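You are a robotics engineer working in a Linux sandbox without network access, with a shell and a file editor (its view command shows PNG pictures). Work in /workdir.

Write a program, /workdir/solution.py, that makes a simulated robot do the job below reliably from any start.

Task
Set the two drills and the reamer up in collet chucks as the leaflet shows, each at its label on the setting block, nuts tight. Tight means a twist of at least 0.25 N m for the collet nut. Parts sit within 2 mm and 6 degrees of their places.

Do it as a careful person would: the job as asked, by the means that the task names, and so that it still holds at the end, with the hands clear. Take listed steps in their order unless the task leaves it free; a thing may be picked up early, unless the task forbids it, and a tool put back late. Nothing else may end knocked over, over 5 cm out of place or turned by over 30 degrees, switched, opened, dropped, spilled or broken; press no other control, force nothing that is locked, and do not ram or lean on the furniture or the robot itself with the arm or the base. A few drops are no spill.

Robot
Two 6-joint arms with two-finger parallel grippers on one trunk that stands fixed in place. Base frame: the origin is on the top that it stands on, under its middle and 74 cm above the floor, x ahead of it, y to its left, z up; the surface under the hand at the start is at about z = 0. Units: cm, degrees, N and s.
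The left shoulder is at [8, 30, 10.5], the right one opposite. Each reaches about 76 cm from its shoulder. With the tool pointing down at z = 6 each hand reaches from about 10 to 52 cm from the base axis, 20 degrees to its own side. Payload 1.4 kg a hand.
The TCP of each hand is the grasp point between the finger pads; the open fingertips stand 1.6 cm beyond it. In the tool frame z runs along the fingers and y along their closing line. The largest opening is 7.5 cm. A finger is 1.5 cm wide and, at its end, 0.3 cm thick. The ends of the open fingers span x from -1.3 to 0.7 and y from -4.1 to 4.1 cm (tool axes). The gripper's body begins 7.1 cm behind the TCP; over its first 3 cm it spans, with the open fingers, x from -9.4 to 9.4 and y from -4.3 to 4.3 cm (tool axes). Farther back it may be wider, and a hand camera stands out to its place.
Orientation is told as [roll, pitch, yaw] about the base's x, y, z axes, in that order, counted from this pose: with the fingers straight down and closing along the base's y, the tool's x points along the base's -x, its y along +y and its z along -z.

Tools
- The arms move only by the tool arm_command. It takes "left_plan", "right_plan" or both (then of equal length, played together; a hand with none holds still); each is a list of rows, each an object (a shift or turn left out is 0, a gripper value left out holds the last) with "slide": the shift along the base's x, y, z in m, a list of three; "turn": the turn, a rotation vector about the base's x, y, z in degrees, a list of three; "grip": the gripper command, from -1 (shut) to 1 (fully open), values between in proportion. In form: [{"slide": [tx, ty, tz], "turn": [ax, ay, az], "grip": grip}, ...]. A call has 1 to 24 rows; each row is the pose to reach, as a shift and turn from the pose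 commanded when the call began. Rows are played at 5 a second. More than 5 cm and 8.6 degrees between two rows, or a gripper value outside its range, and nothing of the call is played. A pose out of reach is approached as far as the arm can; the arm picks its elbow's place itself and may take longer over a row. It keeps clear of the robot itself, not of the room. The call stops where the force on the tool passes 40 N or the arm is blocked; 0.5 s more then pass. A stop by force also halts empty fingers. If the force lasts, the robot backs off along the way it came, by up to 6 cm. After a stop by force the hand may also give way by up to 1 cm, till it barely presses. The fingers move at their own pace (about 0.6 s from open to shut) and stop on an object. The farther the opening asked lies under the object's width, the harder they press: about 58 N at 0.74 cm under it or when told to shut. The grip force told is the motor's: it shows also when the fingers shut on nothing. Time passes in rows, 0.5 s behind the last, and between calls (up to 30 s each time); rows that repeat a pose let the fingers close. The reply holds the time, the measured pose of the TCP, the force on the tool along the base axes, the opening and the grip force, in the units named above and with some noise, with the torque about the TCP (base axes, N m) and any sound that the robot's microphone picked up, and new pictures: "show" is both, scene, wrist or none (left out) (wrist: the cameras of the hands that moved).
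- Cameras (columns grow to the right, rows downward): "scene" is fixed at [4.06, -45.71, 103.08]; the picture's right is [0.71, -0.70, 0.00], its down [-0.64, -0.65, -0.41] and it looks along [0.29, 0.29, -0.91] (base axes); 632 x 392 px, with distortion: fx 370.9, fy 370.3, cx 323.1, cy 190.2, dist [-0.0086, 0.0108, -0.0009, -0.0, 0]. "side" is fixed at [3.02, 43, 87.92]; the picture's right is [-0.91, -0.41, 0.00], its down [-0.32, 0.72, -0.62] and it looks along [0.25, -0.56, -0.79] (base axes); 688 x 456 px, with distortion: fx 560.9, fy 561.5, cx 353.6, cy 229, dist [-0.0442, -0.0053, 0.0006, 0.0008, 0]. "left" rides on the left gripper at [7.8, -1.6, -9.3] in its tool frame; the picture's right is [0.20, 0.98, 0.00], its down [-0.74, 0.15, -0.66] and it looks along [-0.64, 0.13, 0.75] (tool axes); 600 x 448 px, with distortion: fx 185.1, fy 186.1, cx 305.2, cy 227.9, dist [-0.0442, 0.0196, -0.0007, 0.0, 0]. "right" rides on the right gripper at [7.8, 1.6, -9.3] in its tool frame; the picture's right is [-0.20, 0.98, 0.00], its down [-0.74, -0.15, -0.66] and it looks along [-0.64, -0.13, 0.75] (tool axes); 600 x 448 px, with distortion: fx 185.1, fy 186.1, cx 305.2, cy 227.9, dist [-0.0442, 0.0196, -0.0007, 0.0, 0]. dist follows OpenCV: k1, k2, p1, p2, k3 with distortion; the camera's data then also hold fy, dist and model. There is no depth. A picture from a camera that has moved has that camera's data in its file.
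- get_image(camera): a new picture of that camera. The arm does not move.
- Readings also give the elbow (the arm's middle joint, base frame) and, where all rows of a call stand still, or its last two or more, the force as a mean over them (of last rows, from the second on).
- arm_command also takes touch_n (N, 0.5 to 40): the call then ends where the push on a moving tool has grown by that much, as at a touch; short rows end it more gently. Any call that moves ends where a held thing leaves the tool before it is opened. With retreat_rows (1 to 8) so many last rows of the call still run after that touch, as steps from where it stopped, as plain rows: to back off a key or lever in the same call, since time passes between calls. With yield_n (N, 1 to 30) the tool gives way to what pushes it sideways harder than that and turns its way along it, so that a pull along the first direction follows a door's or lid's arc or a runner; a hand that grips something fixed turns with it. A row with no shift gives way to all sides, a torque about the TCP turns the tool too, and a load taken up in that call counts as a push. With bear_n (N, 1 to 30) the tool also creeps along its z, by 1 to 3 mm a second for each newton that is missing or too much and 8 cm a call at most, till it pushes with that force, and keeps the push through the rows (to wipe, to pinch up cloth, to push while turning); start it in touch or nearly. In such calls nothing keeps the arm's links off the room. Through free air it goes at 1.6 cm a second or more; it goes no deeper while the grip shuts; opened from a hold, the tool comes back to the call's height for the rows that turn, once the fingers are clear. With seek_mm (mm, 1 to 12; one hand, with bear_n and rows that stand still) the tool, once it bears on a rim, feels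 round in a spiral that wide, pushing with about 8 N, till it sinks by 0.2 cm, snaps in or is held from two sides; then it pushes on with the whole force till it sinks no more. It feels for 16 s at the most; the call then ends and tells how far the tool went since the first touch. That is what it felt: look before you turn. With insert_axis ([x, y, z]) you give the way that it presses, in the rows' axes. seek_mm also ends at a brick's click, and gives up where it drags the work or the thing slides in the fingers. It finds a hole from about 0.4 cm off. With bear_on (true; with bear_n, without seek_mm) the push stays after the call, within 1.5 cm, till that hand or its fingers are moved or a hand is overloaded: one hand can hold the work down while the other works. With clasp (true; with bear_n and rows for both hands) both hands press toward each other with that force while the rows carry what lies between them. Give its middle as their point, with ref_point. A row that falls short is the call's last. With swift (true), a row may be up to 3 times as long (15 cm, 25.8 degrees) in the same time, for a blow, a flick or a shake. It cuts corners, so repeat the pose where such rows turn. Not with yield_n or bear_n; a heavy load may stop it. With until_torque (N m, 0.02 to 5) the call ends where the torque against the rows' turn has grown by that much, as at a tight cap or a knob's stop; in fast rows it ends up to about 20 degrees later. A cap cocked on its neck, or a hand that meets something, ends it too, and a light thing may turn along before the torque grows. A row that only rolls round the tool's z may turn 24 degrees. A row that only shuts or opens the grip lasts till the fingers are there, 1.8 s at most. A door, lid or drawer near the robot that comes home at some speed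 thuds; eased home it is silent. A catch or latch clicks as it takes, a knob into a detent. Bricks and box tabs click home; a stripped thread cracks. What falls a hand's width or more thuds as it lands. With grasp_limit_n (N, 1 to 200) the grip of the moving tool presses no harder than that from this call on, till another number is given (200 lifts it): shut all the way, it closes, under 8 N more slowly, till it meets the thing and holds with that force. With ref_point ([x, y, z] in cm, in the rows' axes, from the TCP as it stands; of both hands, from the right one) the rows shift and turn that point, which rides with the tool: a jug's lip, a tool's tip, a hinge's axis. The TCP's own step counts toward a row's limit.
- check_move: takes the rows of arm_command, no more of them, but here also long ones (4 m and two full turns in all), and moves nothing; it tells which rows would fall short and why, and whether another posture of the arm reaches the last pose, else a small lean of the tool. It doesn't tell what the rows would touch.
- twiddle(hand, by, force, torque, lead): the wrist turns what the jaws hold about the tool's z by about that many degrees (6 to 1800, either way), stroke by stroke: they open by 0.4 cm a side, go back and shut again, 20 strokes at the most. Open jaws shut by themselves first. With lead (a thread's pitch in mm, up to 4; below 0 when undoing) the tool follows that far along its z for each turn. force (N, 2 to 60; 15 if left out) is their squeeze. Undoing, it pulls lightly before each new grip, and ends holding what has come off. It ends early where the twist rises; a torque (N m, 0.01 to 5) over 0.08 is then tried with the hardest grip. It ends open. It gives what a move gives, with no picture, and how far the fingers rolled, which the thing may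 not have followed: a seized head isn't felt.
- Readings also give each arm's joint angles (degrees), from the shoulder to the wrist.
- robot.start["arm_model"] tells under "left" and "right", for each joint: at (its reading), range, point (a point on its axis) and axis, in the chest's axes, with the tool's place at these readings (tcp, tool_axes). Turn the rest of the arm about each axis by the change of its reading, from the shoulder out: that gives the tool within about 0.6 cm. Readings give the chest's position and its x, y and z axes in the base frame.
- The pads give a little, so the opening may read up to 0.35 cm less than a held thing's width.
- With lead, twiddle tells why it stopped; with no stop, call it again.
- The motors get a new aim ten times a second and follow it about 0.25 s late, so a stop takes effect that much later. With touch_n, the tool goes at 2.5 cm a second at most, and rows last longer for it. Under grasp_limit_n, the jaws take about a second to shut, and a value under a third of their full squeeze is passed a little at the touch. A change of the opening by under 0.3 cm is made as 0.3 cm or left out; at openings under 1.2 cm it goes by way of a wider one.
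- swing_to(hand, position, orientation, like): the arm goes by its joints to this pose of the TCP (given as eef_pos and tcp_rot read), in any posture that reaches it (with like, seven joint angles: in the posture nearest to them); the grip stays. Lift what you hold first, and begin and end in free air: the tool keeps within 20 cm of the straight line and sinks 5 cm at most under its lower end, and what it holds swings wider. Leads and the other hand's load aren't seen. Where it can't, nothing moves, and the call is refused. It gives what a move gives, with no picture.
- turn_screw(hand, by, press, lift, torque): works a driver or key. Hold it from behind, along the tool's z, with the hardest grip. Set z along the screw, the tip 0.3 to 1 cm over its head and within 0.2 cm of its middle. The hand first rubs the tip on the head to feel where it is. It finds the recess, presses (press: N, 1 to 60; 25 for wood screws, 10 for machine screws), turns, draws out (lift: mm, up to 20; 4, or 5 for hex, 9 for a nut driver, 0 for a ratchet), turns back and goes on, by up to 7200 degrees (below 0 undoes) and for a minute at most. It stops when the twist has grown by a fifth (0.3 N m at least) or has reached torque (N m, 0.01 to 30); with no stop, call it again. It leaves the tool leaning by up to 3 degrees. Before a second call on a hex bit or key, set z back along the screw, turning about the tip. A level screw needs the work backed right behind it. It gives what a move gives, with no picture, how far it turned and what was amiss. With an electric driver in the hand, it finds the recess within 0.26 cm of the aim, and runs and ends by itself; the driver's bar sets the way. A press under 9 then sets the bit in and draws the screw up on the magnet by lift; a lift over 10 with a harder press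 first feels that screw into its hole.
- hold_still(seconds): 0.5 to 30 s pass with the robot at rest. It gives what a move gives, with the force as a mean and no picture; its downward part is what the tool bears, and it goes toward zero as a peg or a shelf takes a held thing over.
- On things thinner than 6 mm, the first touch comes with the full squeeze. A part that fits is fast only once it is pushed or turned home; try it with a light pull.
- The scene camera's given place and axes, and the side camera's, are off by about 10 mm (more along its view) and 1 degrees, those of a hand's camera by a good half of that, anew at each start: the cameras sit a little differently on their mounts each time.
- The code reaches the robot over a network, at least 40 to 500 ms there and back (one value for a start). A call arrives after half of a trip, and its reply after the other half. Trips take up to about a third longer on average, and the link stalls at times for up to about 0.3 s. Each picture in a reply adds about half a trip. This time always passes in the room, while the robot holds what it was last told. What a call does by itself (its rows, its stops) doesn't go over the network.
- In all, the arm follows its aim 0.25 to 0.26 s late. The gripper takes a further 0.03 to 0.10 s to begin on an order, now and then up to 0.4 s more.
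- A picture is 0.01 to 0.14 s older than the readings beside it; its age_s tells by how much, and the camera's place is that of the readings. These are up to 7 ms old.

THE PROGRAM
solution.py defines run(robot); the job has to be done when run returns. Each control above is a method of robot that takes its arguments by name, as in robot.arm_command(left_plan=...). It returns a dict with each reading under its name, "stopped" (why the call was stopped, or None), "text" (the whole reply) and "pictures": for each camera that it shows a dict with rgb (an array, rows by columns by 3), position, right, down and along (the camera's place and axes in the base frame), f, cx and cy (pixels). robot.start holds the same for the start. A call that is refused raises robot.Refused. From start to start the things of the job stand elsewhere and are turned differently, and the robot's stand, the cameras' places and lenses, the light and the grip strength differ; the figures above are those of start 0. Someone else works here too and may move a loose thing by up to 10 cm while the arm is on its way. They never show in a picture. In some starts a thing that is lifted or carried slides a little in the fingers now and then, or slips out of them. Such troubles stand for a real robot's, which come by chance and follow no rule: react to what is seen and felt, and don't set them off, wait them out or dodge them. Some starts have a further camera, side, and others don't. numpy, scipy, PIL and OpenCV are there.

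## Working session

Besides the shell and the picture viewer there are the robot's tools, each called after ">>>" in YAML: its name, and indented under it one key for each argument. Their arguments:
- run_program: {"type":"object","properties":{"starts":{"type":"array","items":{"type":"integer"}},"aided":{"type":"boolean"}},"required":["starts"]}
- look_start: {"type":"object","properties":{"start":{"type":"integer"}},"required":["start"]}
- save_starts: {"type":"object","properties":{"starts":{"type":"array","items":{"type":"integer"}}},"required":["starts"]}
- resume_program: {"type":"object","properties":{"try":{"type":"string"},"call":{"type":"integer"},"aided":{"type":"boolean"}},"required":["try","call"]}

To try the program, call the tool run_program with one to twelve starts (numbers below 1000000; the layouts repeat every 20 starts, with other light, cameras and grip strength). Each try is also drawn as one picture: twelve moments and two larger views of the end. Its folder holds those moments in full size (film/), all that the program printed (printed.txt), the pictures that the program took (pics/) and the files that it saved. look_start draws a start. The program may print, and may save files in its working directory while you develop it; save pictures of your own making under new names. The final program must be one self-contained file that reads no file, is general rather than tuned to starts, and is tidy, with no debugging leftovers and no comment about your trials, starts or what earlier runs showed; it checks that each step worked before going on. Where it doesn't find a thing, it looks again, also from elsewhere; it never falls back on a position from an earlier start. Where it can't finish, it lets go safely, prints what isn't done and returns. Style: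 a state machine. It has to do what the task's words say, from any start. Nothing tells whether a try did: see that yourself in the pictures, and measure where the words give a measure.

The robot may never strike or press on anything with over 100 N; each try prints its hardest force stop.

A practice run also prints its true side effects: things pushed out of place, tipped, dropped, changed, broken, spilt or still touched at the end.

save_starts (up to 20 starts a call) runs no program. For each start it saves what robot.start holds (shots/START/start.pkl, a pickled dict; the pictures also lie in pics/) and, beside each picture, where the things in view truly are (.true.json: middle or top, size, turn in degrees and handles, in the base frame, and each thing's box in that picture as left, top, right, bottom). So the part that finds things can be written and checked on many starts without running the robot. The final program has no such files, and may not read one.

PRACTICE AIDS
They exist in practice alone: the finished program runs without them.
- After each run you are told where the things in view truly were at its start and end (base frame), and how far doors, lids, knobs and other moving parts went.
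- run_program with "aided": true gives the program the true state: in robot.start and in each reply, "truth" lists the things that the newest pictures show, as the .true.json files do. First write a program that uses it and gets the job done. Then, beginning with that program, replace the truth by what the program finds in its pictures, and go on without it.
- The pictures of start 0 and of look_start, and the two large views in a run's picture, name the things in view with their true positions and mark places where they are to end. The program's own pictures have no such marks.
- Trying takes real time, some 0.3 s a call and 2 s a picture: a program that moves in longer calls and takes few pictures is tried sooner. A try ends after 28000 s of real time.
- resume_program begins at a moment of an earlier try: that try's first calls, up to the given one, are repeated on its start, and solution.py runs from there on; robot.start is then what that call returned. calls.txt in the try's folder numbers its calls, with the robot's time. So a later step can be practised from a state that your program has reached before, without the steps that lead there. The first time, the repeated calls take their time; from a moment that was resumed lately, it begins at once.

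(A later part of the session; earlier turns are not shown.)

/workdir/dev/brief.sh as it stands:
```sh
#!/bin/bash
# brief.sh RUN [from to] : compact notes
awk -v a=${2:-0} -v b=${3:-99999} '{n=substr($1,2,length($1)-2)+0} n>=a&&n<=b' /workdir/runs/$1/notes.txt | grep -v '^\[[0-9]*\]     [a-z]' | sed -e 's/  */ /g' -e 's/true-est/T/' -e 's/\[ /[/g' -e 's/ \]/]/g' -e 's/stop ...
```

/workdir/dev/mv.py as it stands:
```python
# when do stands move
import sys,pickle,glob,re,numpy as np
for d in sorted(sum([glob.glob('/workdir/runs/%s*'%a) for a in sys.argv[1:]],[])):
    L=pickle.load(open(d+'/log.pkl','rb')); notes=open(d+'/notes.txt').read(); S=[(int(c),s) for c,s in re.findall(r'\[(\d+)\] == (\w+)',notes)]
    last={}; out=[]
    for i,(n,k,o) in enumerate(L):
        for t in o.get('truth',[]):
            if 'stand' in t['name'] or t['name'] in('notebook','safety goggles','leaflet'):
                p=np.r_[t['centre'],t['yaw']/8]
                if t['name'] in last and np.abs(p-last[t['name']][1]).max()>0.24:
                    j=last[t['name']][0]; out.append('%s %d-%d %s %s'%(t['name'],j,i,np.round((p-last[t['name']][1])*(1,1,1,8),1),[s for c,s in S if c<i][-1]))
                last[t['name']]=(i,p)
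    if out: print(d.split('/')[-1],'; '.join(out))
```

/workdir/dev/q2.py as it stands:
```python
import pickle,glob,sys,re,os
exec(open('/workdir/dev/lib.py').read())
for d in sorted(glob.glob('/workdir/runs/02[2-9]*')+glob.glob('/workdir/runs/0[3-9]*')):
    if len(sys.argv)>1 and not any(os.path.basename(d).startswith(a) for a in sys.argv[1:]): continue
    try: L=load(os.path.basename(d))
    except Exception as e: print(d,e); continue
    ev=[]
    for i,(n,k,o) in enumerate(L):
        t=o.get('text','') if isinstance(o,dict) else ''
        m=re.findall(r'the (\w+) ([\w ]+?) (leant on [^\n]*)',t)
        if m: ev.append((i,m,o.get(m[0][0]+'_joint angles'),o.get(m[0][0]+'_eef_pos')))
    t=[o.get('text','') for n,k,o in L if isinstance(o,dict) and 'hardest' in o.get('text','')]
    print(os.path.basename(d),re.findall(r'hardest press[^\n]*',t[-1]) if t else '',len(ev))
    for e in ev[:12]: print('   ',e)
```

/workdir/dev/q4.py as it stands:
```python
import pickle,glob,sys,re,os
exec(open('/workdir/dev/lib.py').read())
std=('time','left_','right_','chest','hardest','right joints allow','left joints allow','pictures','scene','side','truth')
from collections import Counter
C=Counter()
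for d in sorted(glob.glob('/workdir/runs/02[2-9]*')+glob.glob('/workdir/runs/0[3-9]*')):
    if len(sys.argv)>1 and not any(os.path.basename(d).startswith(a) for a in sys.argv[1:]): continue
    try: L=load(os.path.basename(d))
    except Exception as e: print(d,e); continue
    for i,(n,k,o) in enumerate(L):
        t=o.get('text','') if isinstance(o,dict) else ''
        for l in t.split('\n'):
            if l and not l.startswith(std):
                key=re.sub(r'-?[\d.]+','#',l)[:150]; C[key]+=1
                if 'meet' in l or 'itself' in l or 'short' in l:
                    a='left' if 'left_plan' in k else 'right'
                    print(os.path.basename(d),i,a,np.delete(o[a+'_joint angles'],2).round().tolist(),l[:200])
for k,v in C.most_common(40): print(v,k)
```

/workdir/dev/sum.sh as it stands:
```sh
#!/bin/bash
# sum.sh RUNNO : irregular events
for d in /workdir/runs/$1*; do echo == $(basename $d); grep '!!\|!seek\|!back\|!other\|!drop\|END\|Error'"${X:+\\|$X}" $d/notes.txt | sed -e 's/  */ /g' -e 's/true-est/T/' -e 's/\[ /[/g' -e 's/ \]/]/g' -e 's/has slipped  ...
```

```bash
cd /workdir; W=130 dev/sum.sh 033; python3 dev/q2.py 033; python3 dev/q4.py 033 | cut -c1-220| head -12; python3 dev/mv.py 033; python3 dev/fin.py 033_start311:31,-18 033_start311:31,-26.5 033_start333:31,-26.5
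```

```text
== 033_start311
[17] !drop chuck [32.38 -10.68 14.14] 10 23
[19] !! carry: the chuck SLIP
[79] !drop chuck [41.79 14.38 11.72] 2 14
[81] !! carry: the chuck SLIP
[191] !! choose: no chuck has been found
[265] !! carry: the large collet SLIP
[280] !drop large collet [20.81 -52.16 13.96] 6 36
[283] !! carry: the large collet SLIP
[394] !drop nut [29.04 -16.38 21.15] 14 22
[396] !! carry: the nut SLIP
[504] !! approach: the nut is not where it was
[578] END t=2056 cpu=498 rss=679
== 033_start322
[17] !! carry: the chuck SLIP
[80] !drop chuck [35.8 -4.47 14.47] 10 20
[82] !! carry: the chuck SLIP
[160] !drop small collet [54.88 -33.43 12.21] 4 15
[162] !! carry: the small collet SLIP
[234] !back reamer [47.22 -24.76 16.39] yaw -39.9 tilt 0.1 T [0.78 -0.54 0.11] yaw -72.0 tilt 1
[282] !drop spot drill [37.83 -12.49 19.61] 16 19
[284] !! carry: the spot drill SLIP
[311] !back spot drill [34.98 -12.47 16.25] yaw 134.0 tilt 0.8 T [0.82 -0.23 0.35] yaw 84.0 tilt 1
[319] !! insert: the right arm cannot reach along its way
[320] !other seat None False
[349] !back spot drill [35.57 -12.45 16.69] yaw 119.0 tilt 4.9 T [0.93 -0.35 0.41] yaw 146.0 tilt 4
[361] !back spot drill [35.71 -12.13 16.68] yaw 118.9 tilt 6.3 T [0.99 -0.37 0.32] yaw 146.0 tilt 5
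[369] !seek 4 False
[371] !back spot drill [36.75 -12.04 16.24] yaw 119.3 tilt 12.3 T [0.95 -0.36 0.36] yaw 146.0 tilt 12
[383] !back spot drill [35.28 -12.45 16.37] yaw 117.5 tilt 3.0 T [0.92 -0.35 0.23] yaw 145.0 tilt 2
[383] !! insert: the spot drill does not go in
[509] !drop nut [18.68 -12.96 6.37] 1 12
[511] !! carry: the nut SLIP
[522] !! approach: the nut is not where it was
[577] END t=1456 cpu=156 rss=361
== 033_start324
[138] !drop spot drill [41.13 -30.91 15.93] 7 19
[140] !! carry: the spot drill SLIP
[194] !drop nut [29.52 -26.68 22.86] 20 24
[196] !! carry: the nut SLIP
[358] END t=1127 cpu=74 rss=376
== 033_start326
[42] !drop chuck [40.85 -8.21 14.83] 4 11
[44] !! carry: the chuck SLIP
[144] !back reamer [30.86 -36.88 16.9] yaw 14.9 tilt 0.8 T [0.34 0.28 0.1] yaw -98.0 tilt 0
[346] END t=996 cpu=116 rss=373
== 033_start333
[45] !drop chuck [48.52 17.2 9.42] 9 20
[47] !! carry: the chuck SLIP
[117] !drop small collet [30.57 -18.41 13.15] 17 18
[119] !! carry: the small collet SLIP
[134] !! lift: the large collet SLIP
[148] !drop large collet [38.74 -33.19 9.89] 4 16
[150] !! carry: the large collet SLIP
[249] !drop nut [21.94 10.1 17.14] 4 23
[251] !! carry: the nut SLIP
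[419] END t=1299 cpu=158 rss=378
== 033_start336
[55] !drop medium collet [27.57 -19.8 14.14] 7 13
[57] !! carry: the medium collet SLIP
[77] !! release: the medium collet is not where it was
[186] !back twist drill [30.58 -8.11 17.73] yaw 44.3 tilt 0.5 T [0.22 0.21 0.07] yaw -35.0 tilt 1
[271] !drop nut [29.54 -2.89 20.53] 14 18
[273] !! carry: the nut SLIP
[404] END t=1159 cpu=130 rss=381
033_start311  0
033_start322  0
033_start324  0
033_start326  0
033_start333  0
033_start336  0
033_start311 504 left [95.0, 44.0, 71.0, 75.0, 139.0, -77.0] left hand out of reach, approached as far as the arm can: row 14 (row 14: the arm would meet the robot's body; short by 1.1 cm and 1.0 degrees)
033_start322 455 right [7.0, 30.0, 69.0, 66.0, 88.0, -9.0] right hand out of reach, approached as far as the arm can: row 1 (row 1: the arm can't take that pose from this posture; short by 0.0 cm and 3.0 degrees)
339 taken
41 stopped in row # (right hand): the force on the tool changed by as much as was asked; the commanded pose now lies on the row's line, as far along as t
17 stopped in row # (right hand): the torque grew by the amount asked; the commanded pose is now the measured one
8 stopped in row # (left hand): the force on the tool changed by as much as was asked; the commanded pose now lies on the row's line, as far along as th
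7 heard: thud
4 stopped in row # (right hand): the held thing left the tool; the commanded pose is now the measured one
1 left hand out of reach, approached as far as the arm can: row # (row #: the arm would meet the robot's body; short by # cm and # degrees)
1 the right tool went since the first touch: [#, #, #]
1 stopped in row # (right hand): it sank and bears again, or is held from two sides; the commanded pose is now the measured one
1 right hand out of reach, approached as far as the arm can: row # (row #: the arm can't take that pose from this posture; short by # cm and # degrees)
033_start322 chuck stand 80-81 [-0.6  0.5  0.   2. ] CARRY
033_start326 chuck stand 42-43 [1.5 0.8 0.  8. ] CARRY
033_start333 chuck stand 45-46 [-0.5 -0.4  0.   2. ] CARRY
```

View /workdir/v/o.png

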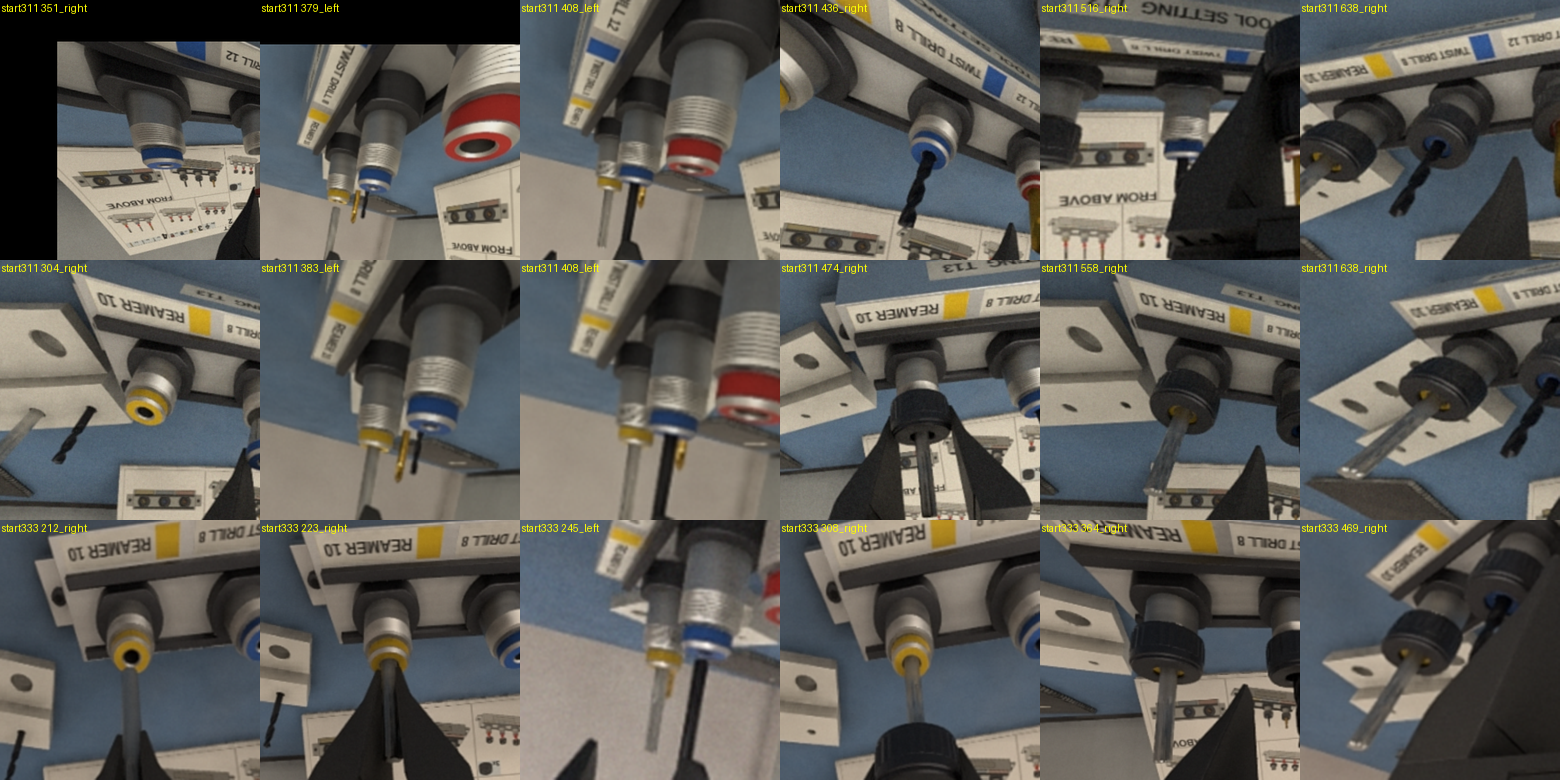

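```bash
cd /workdir; W=150 dev/brief.sh 033_start322 222 243 | grep -v "watch\|=="; echo; W=150 dev/brief.sh 033_start326 132 152| grep -v "watch\|=="; echo; W=150 dev/brief.sh 033_start336 174 194| grep -v "watch\|=="; echo; W=150 dev/brief.sh 033_start311 79 200 | grep -v "peer\|==" | head -60
```

```text
[224] track l reamer [47.04 -24.58 17.01] yaw -39.4 tilt 2.1 T [0.66 -0.52 0.19] yaw -71.0 tilt 1 sup 0.87 len 76 off 1.1
[230] load [0.06 4.82 0.14] F [-0.13 0.47 -0.09] w 0.88
[231] play p [47.59 -24.6 17.49] w 0.88 F [-1.1 0.4 4.1] T [0.01 0.08 0.02]
[232] load [0.63 4.5 1.52] 0.0 F [-1.1 0.4 4.1] w 0.88
[234] track l reamer [47.22 -24.76 16.39] yaw -39.9 tilt 0.1 T [0.78 -0.54 0.11] yaw -72.0 tilt 1 sup 0.84 len 76 off 0.3
[234] !back reamer [47.22 -24.76 16.39] yaw -39.9 tilt 0.1 T [0.78 -0.54 0.11] yaw -72.0 tilt 1
[238] load [0.07 4.87 0.12] F [-0.21 0.04 -0.13] w 0.88
[239] play p [47.11 -24.33 16.89] w 0.88 F [0.3 -0.2 -0.5] T [0. 0.01 0.03]
[240] load [0.15 3.85 0.53] 0.65 F [0.3 -0.2 -0.5] w 0.88
[241] stopped: row 11 (right hand): the force on the tool changed by as much as was asked; the
[241] play p [47.16 -24.6 13.03] w 0.88 F [-1.6 -0.2 0.7] T [-0.01 0.03 0.05]
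[242] load [0.09 -0.04 0.27] 4.54 F [-1.6 -0.2 0.7] w 0.88
[243] grip p [47.1 -24.46 13.03] w 2.96 F [-0.34 -0.31 0.1] T [-0.01 0.02 0.02]

[136] track l reamer [30.8 -36.82 18.59] yaw 14.8 tilt 1.0 T [0.4 0.22 -0.79] yaw -98.0 tilt 1 sup 0.77 len 50 off 0.5
[138] track l reamer [30.69 -36.78 16.99] yaw 14.9 tilt 0.6 T [0.31 0.28 -0.79] yaw -98.0 tilt 0 sup 0.91 len 59 off 0.1
[140] load [0.07 3.93 0.09] F [0.6 0.04 0.54] w 0.88
[141] play p [31.06 -36.84 17.01] w 0.88 F [-1.1 0.4 -1.] T [0.01 0.01 0.]
[142] load [0.04 3.8 0.16] 0.7 F [-1.1 0.4 -1.] w 0.88
[144] track l reamer [30.86 -36.88 16.9] yaw 14.9 tilt 0.8 T [0.34 0.28 0.1] yaw -98.0 tilt 0 sup 0.79 len 63 off 0.7
[144] !back reamer [30.86 -36.88 16.9] yaw 14.9 tilt 0.8 T [0.34 0.28 0.1] yaw -98.0 tilt 0
[148] load [0.06 4.93 0.3] F [0.62 0.47 -0.02] w 0.88
[149] play p [31.06 -36.92 16.99] w 0.88 F [0.8 0.4 -0.8] T [0.02 0.02 -0.03]
[150] load [0.08 3.8 0.33] 0.7 F [0.8 0.4 -0.8] w 0.88
[151] stopped: row 11 (right hand): the force on the tool changed by as much as was asked; the
[151] play p [30.99 -36.83 13.13] w 0.88 F [0.8 -0.5 1.1] T [-0.02 0.01 0.01]
[152] load [0.08 -0.06 0.22] 4.56 F [0.8 -0.5 1.1] w 0.88

[180] load [0.08 4.89 0.18] F [-0.46 -0.96 -1.38] w 0.68
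[181] stopped: row 6 (right hand): the force on the tool changed by as much as was asked; the 
[181] play p [30.63 -7.98 17.8] w 0.68 F [-0.2 -0.5 -0.5] T [0. -0.01 -0.01]
[182] load [0.21 3.94 0.31] 0.56 F [-0.2 -0.5 -0.5] w 0.68
[183] stopped: row 3 (right hand): the force on the tool changed by as much as was asked; the 
[183] play p [30.63 -8.02 17.81] w 0.68 F [-0.9 -0.5 -0.2] T [0.03 0.03 0.03]
[184] load [0.2 3.93 0.47] 0.57 F [-0.9 -0.5 -0.2] w 0.68
[186] track l twist drill [30.58 -8.11 17.73] yaw 44.3 tilt 0.5 T [0.22 0.21 0.07] yaw -35.0 tilt 1 sup 0.93 len 73 off 1.1
[186] !back twist drill [30.58 -8.11 17.73] yaw 44.3 tilt 0.5 T [0.22 0.21 0.07] yaw -35.0 tilt 1
[190] load [0.08 4.89 0.21] F [0.62 0.85 0.68] w 0.68
[191] play p [30.75 -8.13 16.94] w 0.68 F [1. 0.4 -0.1] T [0.02 0.03 -0.02]
[192] load [0.05 3.58 0.11] 0.92 F [1. 0.4 -0.1] w 0.68
[193] play p [30.75 -8.06 13.23] w 0.68 F [0.4 1.3 5.5] T [-0.02 0.1 -0.02]
[194] load [0.06 -0.08 0.15] 4.58 F [0.4 1.3 5.5] w 0.68

[79] !drop chuck [41.79 14.38 11.72] 2 14
[81] !! carry: the chuck has slipped out of the fingers
[86] hints [array([43.4 , 14.8 , 5.56]), array([47.6, 10. , 1.]), array([19.4, 9.4, 1.]), array([41.6 , 8.8 , 5.56])]
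[90] examine [19.7 12.85 4.5] 2 -1.09 chuck [23. 15.85 2.38] tilt 70
[98] examine [20. 9.4 1.5] 2 -1.06 chuck [23.6 11.5 2.38] tilt 70
[104] examine [41.6 8.8 5.56] 2 -0.72 chuck [38. 7.3 2.38] tilt 70
[112] examine [47.6 10. 1.] 2 -0.59 chuck [44. 13. 6.72] tilt 70
[116] examine [43.4 14.8 5.56] 2 -0.55 chuck [42.5 12.1 7.08] tilt 68
[121] examine [30.57 -9.5 5.84] 2 -0.67 chuck [28.47 -11.9 7.27] tilt 70
[132] examine [19.1 41.35 4.8] 2 -0.88 chuck [22.4 43.75 2.38] tilt 70
[137] examine [62.48 -61.13 2.3] 2 -0.52 chuck [65.78 -62.03 2.38] tilt 70
[139] examine [51.03 -65.53 2.39] 2 -0.59 chuck [51.03 -62.23 2.1] tilt 90
[142] examine [13.1 41.35 4.8] 2 -0.71 chuck [9.5 37.75 4.5] tilt 180
[146] examine [1.1 35.95 4.5] 2 -0.32 chuck [4.4 32.35 10.1] tilt 90
[150] examine [3.95 37. 4.5] 2 -0.21 chuck [3.65 33.4 10.1] tilt 90
[152] examine [3.65 33.4 10.1] 4 -0.3 chuck [5.75 30.4 10.1] tilt 90
[156] examine [9.63 47.62 2.39] 2 -0.34 chuck [11.13 51.22 2.1] tilt 90
[169] examine [51.65 -49.25 4.8] 2 -0.84 chuck [52.85 -52.85 4.5] tilt 0
[171] examine [63.95 -57.35 4.8] 2 -0.53 chuck [61.25 -60.95 2.1] tilt 90
[173] examine [57.65 -59.15 4.8] 2 -0.58 chuck [59.75 -62.45 2.38] tilt 70
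[179] examine [8.9 -32.6 4.5] 2 -0.5 chuck [9.5 -29. 10.14] tilt 70
[185] examine [22.85 41.35 4.8] 2 -0.85 chuck [22.25 44.35 2.38] tilt 70
[191] !! choose: no chuck has been found
[192] grip p [46.5 -19.16 13.9] w 7.49 F [-1.01 -0.6 -0.25] T [0. 0. 0.]
[195] hints [array([20. , 7.6, 1.]), array([27.8, 17.8, 1.]), array([23. , 2.2, 1.]), array([21.2, 13.6, 1.])]
[199] examine [20.6 7.6 1.5] 2 0.48 chuck [21.5 7.9 2.1] tilt 90
[199] accept chuck [21.4 8.02 1.99] yaw 12.8 tilt 90.9 T [0.4 -0.12 0.11] yaw 13.0 tilt 90 0.0
[199] plan left chuck [21.4 8.02 1.99] yaw 12.8 tilt 90.9 T [0.4 -0.12 0.11] yaw 13.0 tilt 90 -> None pitch 75 tilt 22
```

```bash
cd /workdir && ls src dev && wc -l src/* && diff -r src /tmp/src_033 && echo same
```

```text
dev:
__pycache__
a1.py
a2.py
a3.py
a4.py
b1.py
ba.py
bf.py
brief.sh
build.sh
c1.py
c2.py
d1.py
d2.py
d3.py
d4.py
d5.py
d6.py
drops.py
e1.py
e10.py
e11.py
e12.py
e2.py
e3.py
e4.py
e5.py
e6.py
e7.py
e8.py
e9.py
f1.py
f2.py
f3.py
f4.py
fin.py
g1.pkl
g1.py
harness.py
held.py
job.py
kin.py
lean.py
lean2.py
lib.py
loads.py
m1.py
mos.py
mv.py
nf.py
nv.py
own.py
p0.py
p1.py
p2.py
p3.py
p4.py
p5.py
p5.sh
p6.py
q1.py
q2.py
q3.py
q4.py
q5.py
q6.py
q7.py
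q8.py
q9.py
r1.py
r2.py
r3.py
r4.py
rec.py
replay.py
rp.py
s1.py
s10.py
s11.py
s12.py
s2.py
s3.py
s4.py
s5.py
s6.py
s7.py
s8.py
s9.py
slides.py
solution_031.txt
sp.py
strip.py
strips.pkl
sub.py
sum.sh
t1.py
t2.pkl
t2.py
t3.pkl
t3.py
t4.py
t5.py
t6.pkl
t6.py
t7.py
tr.py
v1.py
v2.py
v3.py
v4.py
v5.py
v6.py
vis0.py
w1.py
worlds.pkl
x.py

src:
10_geometry.py
20_shapes.py
30_vision.py
40_belief.py
45_search.py
50_cell.py
60_paths.py
70_chart.py
75_scout.py
80_plans.py
90_job.py
   246 src/10_geometry.py
   357 src/20_shapes.py
   214 src/30_vision.py
   154 src/40_belief.py
   210 src/45_search.py
   223 src/50_cell.py
   151 src/60_paths.py
   213 src/70_chart.py
   253 src/75_scout.py
   409 src/80_plans.py
   466 src/90_job.py
  2896 total
same
```

```bash
cd /workdir && cat src/90_job.py
```

```text
# ---------------------------------------------------------------- the job, as a state machine

class State(Enum):
    SURVEY = auto()      # look over the bench
    SEARCH = auto()      # find things in the pictures, or take one more
    INSPECT = auto()     # look closely where a part seems to be
    CHOOSE = auto()      # pick the next step of the leaflet
    PUSH = auto()        # shift a part that cannot be taken where it lies
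    APPROACH = auto()    # go to a part and see that it is still there
    GRASP = auto()       # shut the fingers on it
    LIFT = auto()        # raise it and see that it has come along
    CARRY = auto()       # bring it over its seat
    INSERT = auto()      # line it up and lower it
    RELEASE = auto()     # let it go and see that it sits
    TIGHTEN = auto()     # screw a nut on
    RECOVER = auto()     # get clear after a setback
    FINISH = auto()      # tell what is not done and clear the hands


LOOKOUTS = {'right': (-55, -5, 40), 'left': (10, -30, -65)}
MOST_LOOKS, MOST_SETBACKS = 18, 20
GRIPPING, SLIDING, SLIPPING = (0.2, 0.08, 1), (0.12, 0.5, 2), (0.5, 1.0, 8)


class Job:
    """Each state is a method that does one step, checks it, and names the next state."""

    def __init__(self, robot):
        self.robot, self.cell = robot, Cell(robot)
        self.chart = Chart(self.cell)
        self.planner, self.scout = Planner(self.chart), Scout(self.chart)
        self.move = self.lead = self.watcher = None
        self.setbacks = self.setbacks_in_hand = 0
        self.state = State.SURVEY

    def run(self):
        while self.state:
            self.step()

    def step(self):
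        """Whatever goes wrong in a step leads to recovering, so that the job never ends with a part in the air."""
        try:
            self.state = getattr(self, self.state.name.lower())()
        except Exception as trouble:
            print(f'{self.state.name.lower()}: {trouble}')
            self.setbacks += 1
            self.state = None if self.state is State.FINISH else State.RECOVER

    def make_way(self, arm):
        self.watcher = None
        park(arm.other)

    def miss(self, part):
        """Give up the belief about where a part is, and have it searched for near its last place."""
        self.scout = Scout(self.chart, part.centre)
        self.chart.forget(part)

    def lose(self, part, why):
        self.miss(part)
        raise Setback(f'the {part.name} {why}')

    # ------------------------------------------------------------ looking for things

    def survey(self):
        cell = self.cell
        for arm in cell.arms:
            self.scout.add(cell.picture(arm.name))
        for arm in (cell.right, cell.left):
            for heading in LOOKOUTS[arm.name]:
                opening = 7.5 if heading == LOOKOUTS[arm.name][0] else 0
                travel(arm, facing_out(arm.side, heading, 24, 21, 12), opening, show='wrist')
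                self.scout.add(cell.picture(arm.name))
            park(arm)
        self.scout.compare(cell.overview())
        return State.SEARCH

    def peer_at(self, point, distance, views):
        """Add a picture of a point to some others, taken from elsewhere."""
        vantage = self.planner.vantage(point, distance, [view.eye for view in views])
        if vantage:
            arm, tool = vantage
            self.planner.shunned.append(tool)
            self.make_way(arm)
            travel(arm, tool, 7.5, show='wrist')
            views.append(self.cell.picture(arm.name))
            self.scout.add(views[-1])

    def search(self):
        scout, chart = self.scout, self.chart
        scout.find_fixtures()
        self.lead = scout.find_parts() if chart.block else None
        if self.lead is not None and len(scout.refuted) < MOST_LOOKS:
            return State.INSPECT
        if not chart.missing or scout.looks >= MOST_LOOKS:
            scout.conclude()
            return State.CHOOSE if chart.block else State.FINISH
        self.peer_at(scout.next_spot(), 16, [])
        return State.SEARCH

    def inspect(self):
        scout, place, views, margin = self.scout, self.lead, [], -1
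        for _ in range(2):
            for _ in range(2):
                self.peer_at(place, 9, views)
            if views:
                margin, part, guess = scout.examine(place, views)
            if not -0.3 < margin < 0.2:
                break
            place = guess @ part.shape.centre
        if margin > -scout.lenience:
            scout.accept(part, guess, views)
        else:
            scout.refuted.append((self.lead, margin))
        return State.SEARCH

    # ------------------------------------------------------------ moving a part

    def choose(self):
        chart = self.chart
        self.move, self.watcher, self.setbacks_in_hand = None, None, 0
        if chart.slack_nuts:
            return State.TIGHTEN
        level = min(len(chart.stack(station)) for station in range(3))
        if level == len(STEPS):
            return State.FINISH
        kinds = [kind for kind in dict.fromkeys(STEPS[level]) if chart.seats(kind)]
        for kind in sorted(kinds, key=lambda kind: chart.seats(kind)[0].place[1]):
            self.move = self.planner.transfer(kind)
            if self.move:
                return State.APPROACH
        cramped = [part for part in chart.loose if part.kind in kinds]
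        self.move = next(filter(None, (self.planner.push(part) for part in cramped if not part.carrier)), None)
        if self.move:
            return State.PUSH
        self.scout = Scout(chart)
        self.setbacks += 3
        if cramped:
            self.lose(cramped[0], 'cannot be taken as it seems to lie')
        raise Setback(f'no {kinds[0].name} has been found')

    def see_part(self):
        move = self.move
        if not self.chart.recognise(self.chart.look(move.arm), move.part, min(0.04 * self.setbacks, 0.16)):
            self.lose(move.part, 'is not where it was')

    def approach(self):
        move = self.move
        self.make_way(move.arm)
        travel(move.arm, backed(move.taking(), STAND_OFF), move.hold.opening + 0.3, show='wrist')
        self.see_part()
        self.setbacks += 0.5 * move.outdated
        return State.CHOOSE if move.outdated and self.setbacks < MOST_SETBACKS else State.GRASP

    def close_in(self):
        arm, goal = self.move.arm, self.move.taking()
        for _ in range(3):
            arm.glide(goal, 0.6, touch_n=10)
            if arm.pose.gap(goal)[0] < 0.25:
                break
        if arm.pose.gap(goal)[0] > 0.45:
            raise Setback(f'the hand does not get to the {self.move.part.name}')

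    def push(self):
        move, planned = self.move, self.move.taking()
        self.make_way(move.arm)
        travel(move.arm, backed(planned, STAND_OFF), 0, show='wrist')
        self.see_part()
        if planned.gap(move.taking())[0] > 1:
            raise Setback(f'the {move.part.name} lies otherwise than it seemed')
        self.close_in()
        move.arm.glide(move.taking().shifted(move.shift), 0.5, touch_n=8)
        self.lose(move.part, 'had to be pushed to where it can be taken')

    def grasp(self):
        move = self.move
        arm, part, hold = move.arm, move.part, move.hold
        arm.glide(backed(move.taking(), 2.5), opening=hold.opening, show='wrist')
        self.see_part()
        if angle(move.planned.axis, part.pose.axis) > 15:
            raise Setback(f'the {part.name} lies otherwise than it seemed')
        self.close_in()
        arm.grip(0)
        if not hold.fits(arm.width):
            self.lose(part, 'is not between the fingers')
        held = arm.pose.inverse @ part.pose
        part.put(held.shifted(-Y * (held @ (Z * hold.height))[1]), np.zeros(6), arm.linkage)
        arm.held, part.hold = part, hold
        self.cell.kalman.loosen(part.slot, self.slide(*GRIPPING))
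        return State.LIFT

    def lift(self):
        arm, part = self.move.arm, self.move.part
        taken, stood = arm.pose, part.pose
        height = self.planner.lift_for(part.kind, stood)
        retreat(arm, Z, height, 8, show='wrist')
        views, in_hole = self.see_seat(), part.shape in TOOLS and height > TOOL_HOLE_DEPTH
        if in_hole and self.setbacks < 4 and not drawn(views[0], part, stood @ (Z * TOOL_HOLE_DEPTH)):
            arm.glide(taken, 0.5, touch_n=6)
            arm.held = None
            self.chart.admit(part, stood)
            raise Setback(f'the {part.name} has slid through the fingers and stayed in its hole')
        self.see_load(views)
        if Room(arm, alone=True).load_gap(part.shape, part.pose) < 0.6:
            retreat(arm, Z, 0, 4)
        return State.CARRY

    def slide(self, level, down, tilt):
        """How the part may have moved between the pads: by so many cm level and down, and so many degrees."""
        part = self.move.part
        R = part.placement.R
        spread = doubt(part.shape, R, 0, (0.6, tilt + 4 * self.move.droops, 0.6), 3, Z * part.hold.height)
        spread[:3, :3] = R.T @ np.diag((1, 0.2, 1)) @ self.move.arm.pose.R.T * (level, level, down)
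        return spread

    def see_seat(self):
        """Pictures from the hand at work and from the one that looks on."""
        views = [self.chart.look(arm) for arm in (self.move.arm, self.watcher) if arm]
        for view, below in itertools.product(views, self.chart.stack(self.move.seat.station)):
            if norm(below.centre - view.eye) < 32:
                self.cell.measure(view, below, 0.45)
        return views

    def follow(self, views, least):
        """Whether all the pictures show the part where it is believed to be in the fingers."""
        return all([self.cell.measure(view, self.move.part, least) for view in views])

    def see_load(self, views):
        """Measure how the part has moved in the fingers; of a thin tool only a view from the side tells that."""
        part, droops = self.move.part, self.move.droops
        thin = part.shape in TOOLS
        pivots = [Pose().turned(about(part.placement.R[1], degrees), Z * part.hold.height)
                  for degrees in (range(-30, 31, 10) if droops else (0,))]
        trials = ((SLIDING, 0.5), (SLIPPING, 0.45), (SLIDING, 0.3))[self.setbacks_in_hand > 0:]

        def seen(view):
            spins = part.spins if view is views[0] and self.state is not State.INSERT else [Pose()]
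            steps = [pivot @ spin for pivot in pivots for spin in spins]
            return any(self.cell.track(view, part, self.slide(*way), least, steps) for way, least in trials)

        self.follow(views[:thin], 0.4)
        found = not views[thin:]
        for view in views[thin:]:
            found = (self.follow([view], 0.5) if found and part.shape in COLLETS else seen(view)) or found
        if not found:
            raise Setback(f'the {part.name} cannot be made out between the fingers')

    def watch(self):
        """Have the idle hand look on from the side."""
        move = self.move
        tool = move.seat.carrier and not self.watcher and self.planner.outpost(move)
        if tool:
            with suppress(Setback):
                travel(move.arm.other, tool, 7.5)
                self.watcher = move.arm.other
                self.cell.kalman.loosen(move.part.slot, self.slide(*SLIDING))

    def carry(self):
        giving_up = self.setbacks_in_hand > 1 + (self.move.seat.carrier is not None)
        move = self.planner.destination(self.move, giving_up)
        if not move:
            raise Setback(f'the {self.move.part.name} cannot be set down as it is held')
        self.move = move
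        self.make_way(move.arm)
        travel(move.arm, move.placing(move.seat.entry + 1.5), show='wrist')
        if move.part.shape in TOOLS or move.planned.axis[2] < 0.9:
            self.watch()
        self.see_load(self.see_seat())
        shifted = move.arm.pose.gap(move.placing(move.seat.entry + 1.5))[1] > 10
        self.setbacks_in_hand += 0.5 * shifted
        return State.CARRY if shifted and not giving_up else State.INSERT

    def lowest(self):
        """How far above its seat the part has to be let go, for the fingers to stay clear."""
        move = self.move
        room = Room(move.arm, alone=True)
        return next((lift for lift in np.arange(0, move.seat.entry, 0.1)
                     if room.hand_gap(move.placing(lift), move.arm.width + 0.2) > 0.25), move.seat.entry - 1)

    def line_up(self):
        """Hover just above the seat until the pictures show the part in line with it."""
        move = self.move
        for lift in (0.8, 0.4, 0.3, 0.3, 0.3):
            if move.arm.pose.gap(move.placing(0))[1] > 20:
                raise Setback(f'the {move.part.name} has turned in the fingers')
            move.arm.glide(move.placing(move.seat.entry + lift), 0.6, show='wrist')
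            views = self.see_seat()
            if not self.follow(views, 0.5):
                self.see_load(views)
            if lift < 0.5 and move.seat.misfit(move.part)[0] < 0.1:
                break
        if move.above > move.seat.entry + 2:
            raise Setback(f'the {move.part.name} cannot be brought to its seat')

    def depth(self):
        """By a new look: how far the part has gone into its seat; nothing if it is beside it."""
        move = self.move
        self.follow(self.see_seat(), 0.45)
        aside, above, _ = move.seat.misfit(move.part)
        return move.seat.entry - above if aside < 0.65 else 0.0

    def deep_enough(self, depth):
        """Whether the part may be let go; all but a nut slide home from part of the way."""
        return depth > (self.move.seat.entry - self.lowest() - 0.6 if self.move.part.shape is NUT else 1.6)

    def lower(self):
        """Lower the part, with a halt where it should have entered; whether it is down."""
        move = self.move
        entry, lowest = move.seat.entry, self.lowest()
        lifts = [*np.arange(entry + 0.1, entry - 0.8, -0.2), *np.arange(entry - 1.1, lowest, -0.45)]
        lifts = [lift for lift in lifts if lift > lowest] + [lowest if lowest else -0.3]
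        depth = entry - move.above
        for halt in (entry - 0.8, -1, -1, -1)[not self.watcher:]:
            goals = [move.placing(lift) for lift in lifts if halt < lift < move.above] or [move.arm.pose]
            move.arm.play(move.arm.postures(goals + goals[-1:]), touch_n=7, show='wrist')
            before, depth = depth, self.depth()
            if depth > entry - lowest - 0.35:
                return True
            if depth < max(before, 0) + 0.25:
                break
        return self.deep_enough(depth)

    def seek(self, millimetres):
        """Feel round for the hole; whether the part went in."""
        move, arm = self.move, self.move.arm
        axis = arm.reading.R @ arm.pose.R.T @ -move.seat.pose().axis
        arm.play([arm.linkage.q] * 2, bear_n=6, seek_mm=millimetres, insert_axis=axis.tolist(), show='wrist')
        arm.aim = arm.reading
        return self.deep_enough(self.depth())

    def back_out(self):
        """Lift the part straight up until it is free, and see how the push has moved it in the fingers."""
        move = self.move
        lift = np.clip(move.seat.entry + 1 - move.above, 1, 9)
        retreat(move.arm, Z, lift, lift, show='wrist')
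        self.watch()
        self.see_load(self.see_seat())

    def insert(self):
        move = self.move
        if not move.seat.carrier:
            move.arm.glide(move.placing(-0.4), 0.4, touch_n=6)
            return State.RELEASE
        for millimetres in (0, 0, 4, 0):
            self.line_up()
            if self.lower() or millimetres and self.seek(millimetres):
                return State.RELEASE
            self.back_out()
        raise Setback(f'the {move.part.name} does not go in')

    def see_seated(self):
        """Whether the hand that has let the part go sees it near its seat, and then the one that looks on."""
        arm, part = self.move.arm, self.move.part
        leeway = doubt(part.shape, part.placement.R, (0.15, 0.15, 0.5), 3)
        spins = part.spins[:None if self.move.seat.station is None else 1]
        fits = [self.cell.track(self.chart.look(arm), part, leeway, 0.35, spins)]
        if self.watcher:
            with suppress(Setback):
                park(arm)
            fits.append(self.cell.track(self.chart.look(self.watcher), part, leeway, 0.35, spins))
        return all(fits) and (part.shape not in TOOLS or np.mean([fit.support for fit in fits]) > STANDING_TOOL)

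    def release(self):
        move, chart = self.move, self.chart
        arm, part, seat = move.arm, move.part, move.seat
        arm.held = None
        if seat.carrier:
            chart.settle(part, seat)
            part.station = None
        else:
            chart.admit(part, seat.settled @ Pose(R=about(Z, move.spin)))
        arm.grip(move.hold.opening)
        withdraw(arm, 3.5, show='wrist')
        if not seat.carrier:
            self.see_part()
        elif not (self.see_seated() and chart.seated(part)):
            self.lose(part, 'does not sit in its place')
        if part.station is None:
            self.setbacks += 1
            self.planner.shunned.append(arm.pose)
        else:
            self.setbacks, self.planner.shunned, chart.overviews = 0, [], chart.overviews[-1:]
        return State.CHOOSE if self.setbacks <= MOST_SETBACKS else State.FINISH

    # ------------------------------------------------------------ tightening

    def tighten(self):
        nut = self.chart.slack_nuts[0]
        stroke = self.planner.stroke(nut)
        if not stroke:
            raise Setback('neither arm can turn the nut')
        arm, ready = stroke.arm, backed(stroke.tool(stroke.middle), STROKE_STAND_OFF)
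        self.make_way(arm)
        self.planner.shunned.append(ready)
        travel(arm, ready, STROKE_OPENING + 0.6, show='wrist')
        self.cell.measure(self.chart.look(arm), nut.carrier, 0.4)
        arm.glide(stroke.tool(stroke.middle), 1.0, opening=STROKE_OPENING)
        stroke.screw_on()
        if nut.turned < FULL_TURN / 2:
            stroke.screw_off()
            stroke.screw_on()
        arm.grip(STROKE_OPENING + 0.6)
        withdraw(arm, 3.5, show='wrist')
        if not nut.tight:
            nut.station, nut.turned = None, 0.0
            raise Setback('the nut does not take the thread')
        return State.CHOOSE

    # ------------------------------------------------------------ when something goes wrong

    def recover(self):
        move, cell = self.move, self.cell
        if self.setbacks > MOST_SETBACKS + 4:
            return State.FINISH
        if move and move.arm.held and move.hold.fits(move.arm.width):
            return self.recover_in_hand()
        self.move = None
        if move and move.arm.held:
            self.miss(move.part)
            move.arm.held = None
        elif move:
            self.planner.shunned.append(move.taking())
        if move and move.part in self.chart.missing:
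            cell.take(self.robot.hold_still(seconds=2))
            self.scout.add(cell.picture(move.arm.name))
        for arm in cell.arms:
            if arm.pose.p[2] < 14 or Room(arm, alone=True).gap(arm.linkage.q, arm.width) < 1:
                arm.grip(min(arm.width + 1.2, 7.5))
                withdraw(arm, 5)
        if self.setbacks > MOST_SETBACKS:
            return State.FINISH
        if not self.chart.missing:
            return State.CHOOSE
        for arm in cell.arms:
            park(arm)
        self.scout.compare(cell.overview())
        return State.SEARCH

    def recover_in_hand(self):
        """Lift the part clear, to try another way to a seat or to put it down."""
        move = self.move
        self.setbacks_in_hand += 1
        self.planner.shunned.append(move.placing(0))
        if self.setbacks_in_hand < 5:
            tight = Room(move.arm, alone=True).gap(move.arm.linkage.q, move.arm.width) < 0.5
            lift = np.clip(move.seat.entry + 1 - move.above, 2.5, 9 if tight else 2.5)
            retreat(move.arm, Z, lift, lift)
        return State.CARRY

    def finish(self):
        for station, colour in enumerate(('red', 'blue', 'yellow')):
            stack = self.chart.stack(station)
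            undone = [f'no {step[station].name} is set in' for step in STEPS[len(stack):]]
            if undone or not stack[-1].tight:
                print(f'Not done at the {colour} label:', ', '.join(undone) or 'the nut is not tight')
        for arm in self.cell.arms:
            with suppress(Setback, self.robot.Refused):
                if arm.held:
                    arm.held, height = None, (arm.held.pose @ arm.held.shape.corners)[:, 2].min()
                    arm.glide(arm.pose.shifted(-Z * height), 0.5, touch_n=6)
                    arm.grip(min(arm.width + 2, 7.5))
                    withdraw(arm, 5)
                park(arm)


def run(robot):
    Job(robot).run()
```

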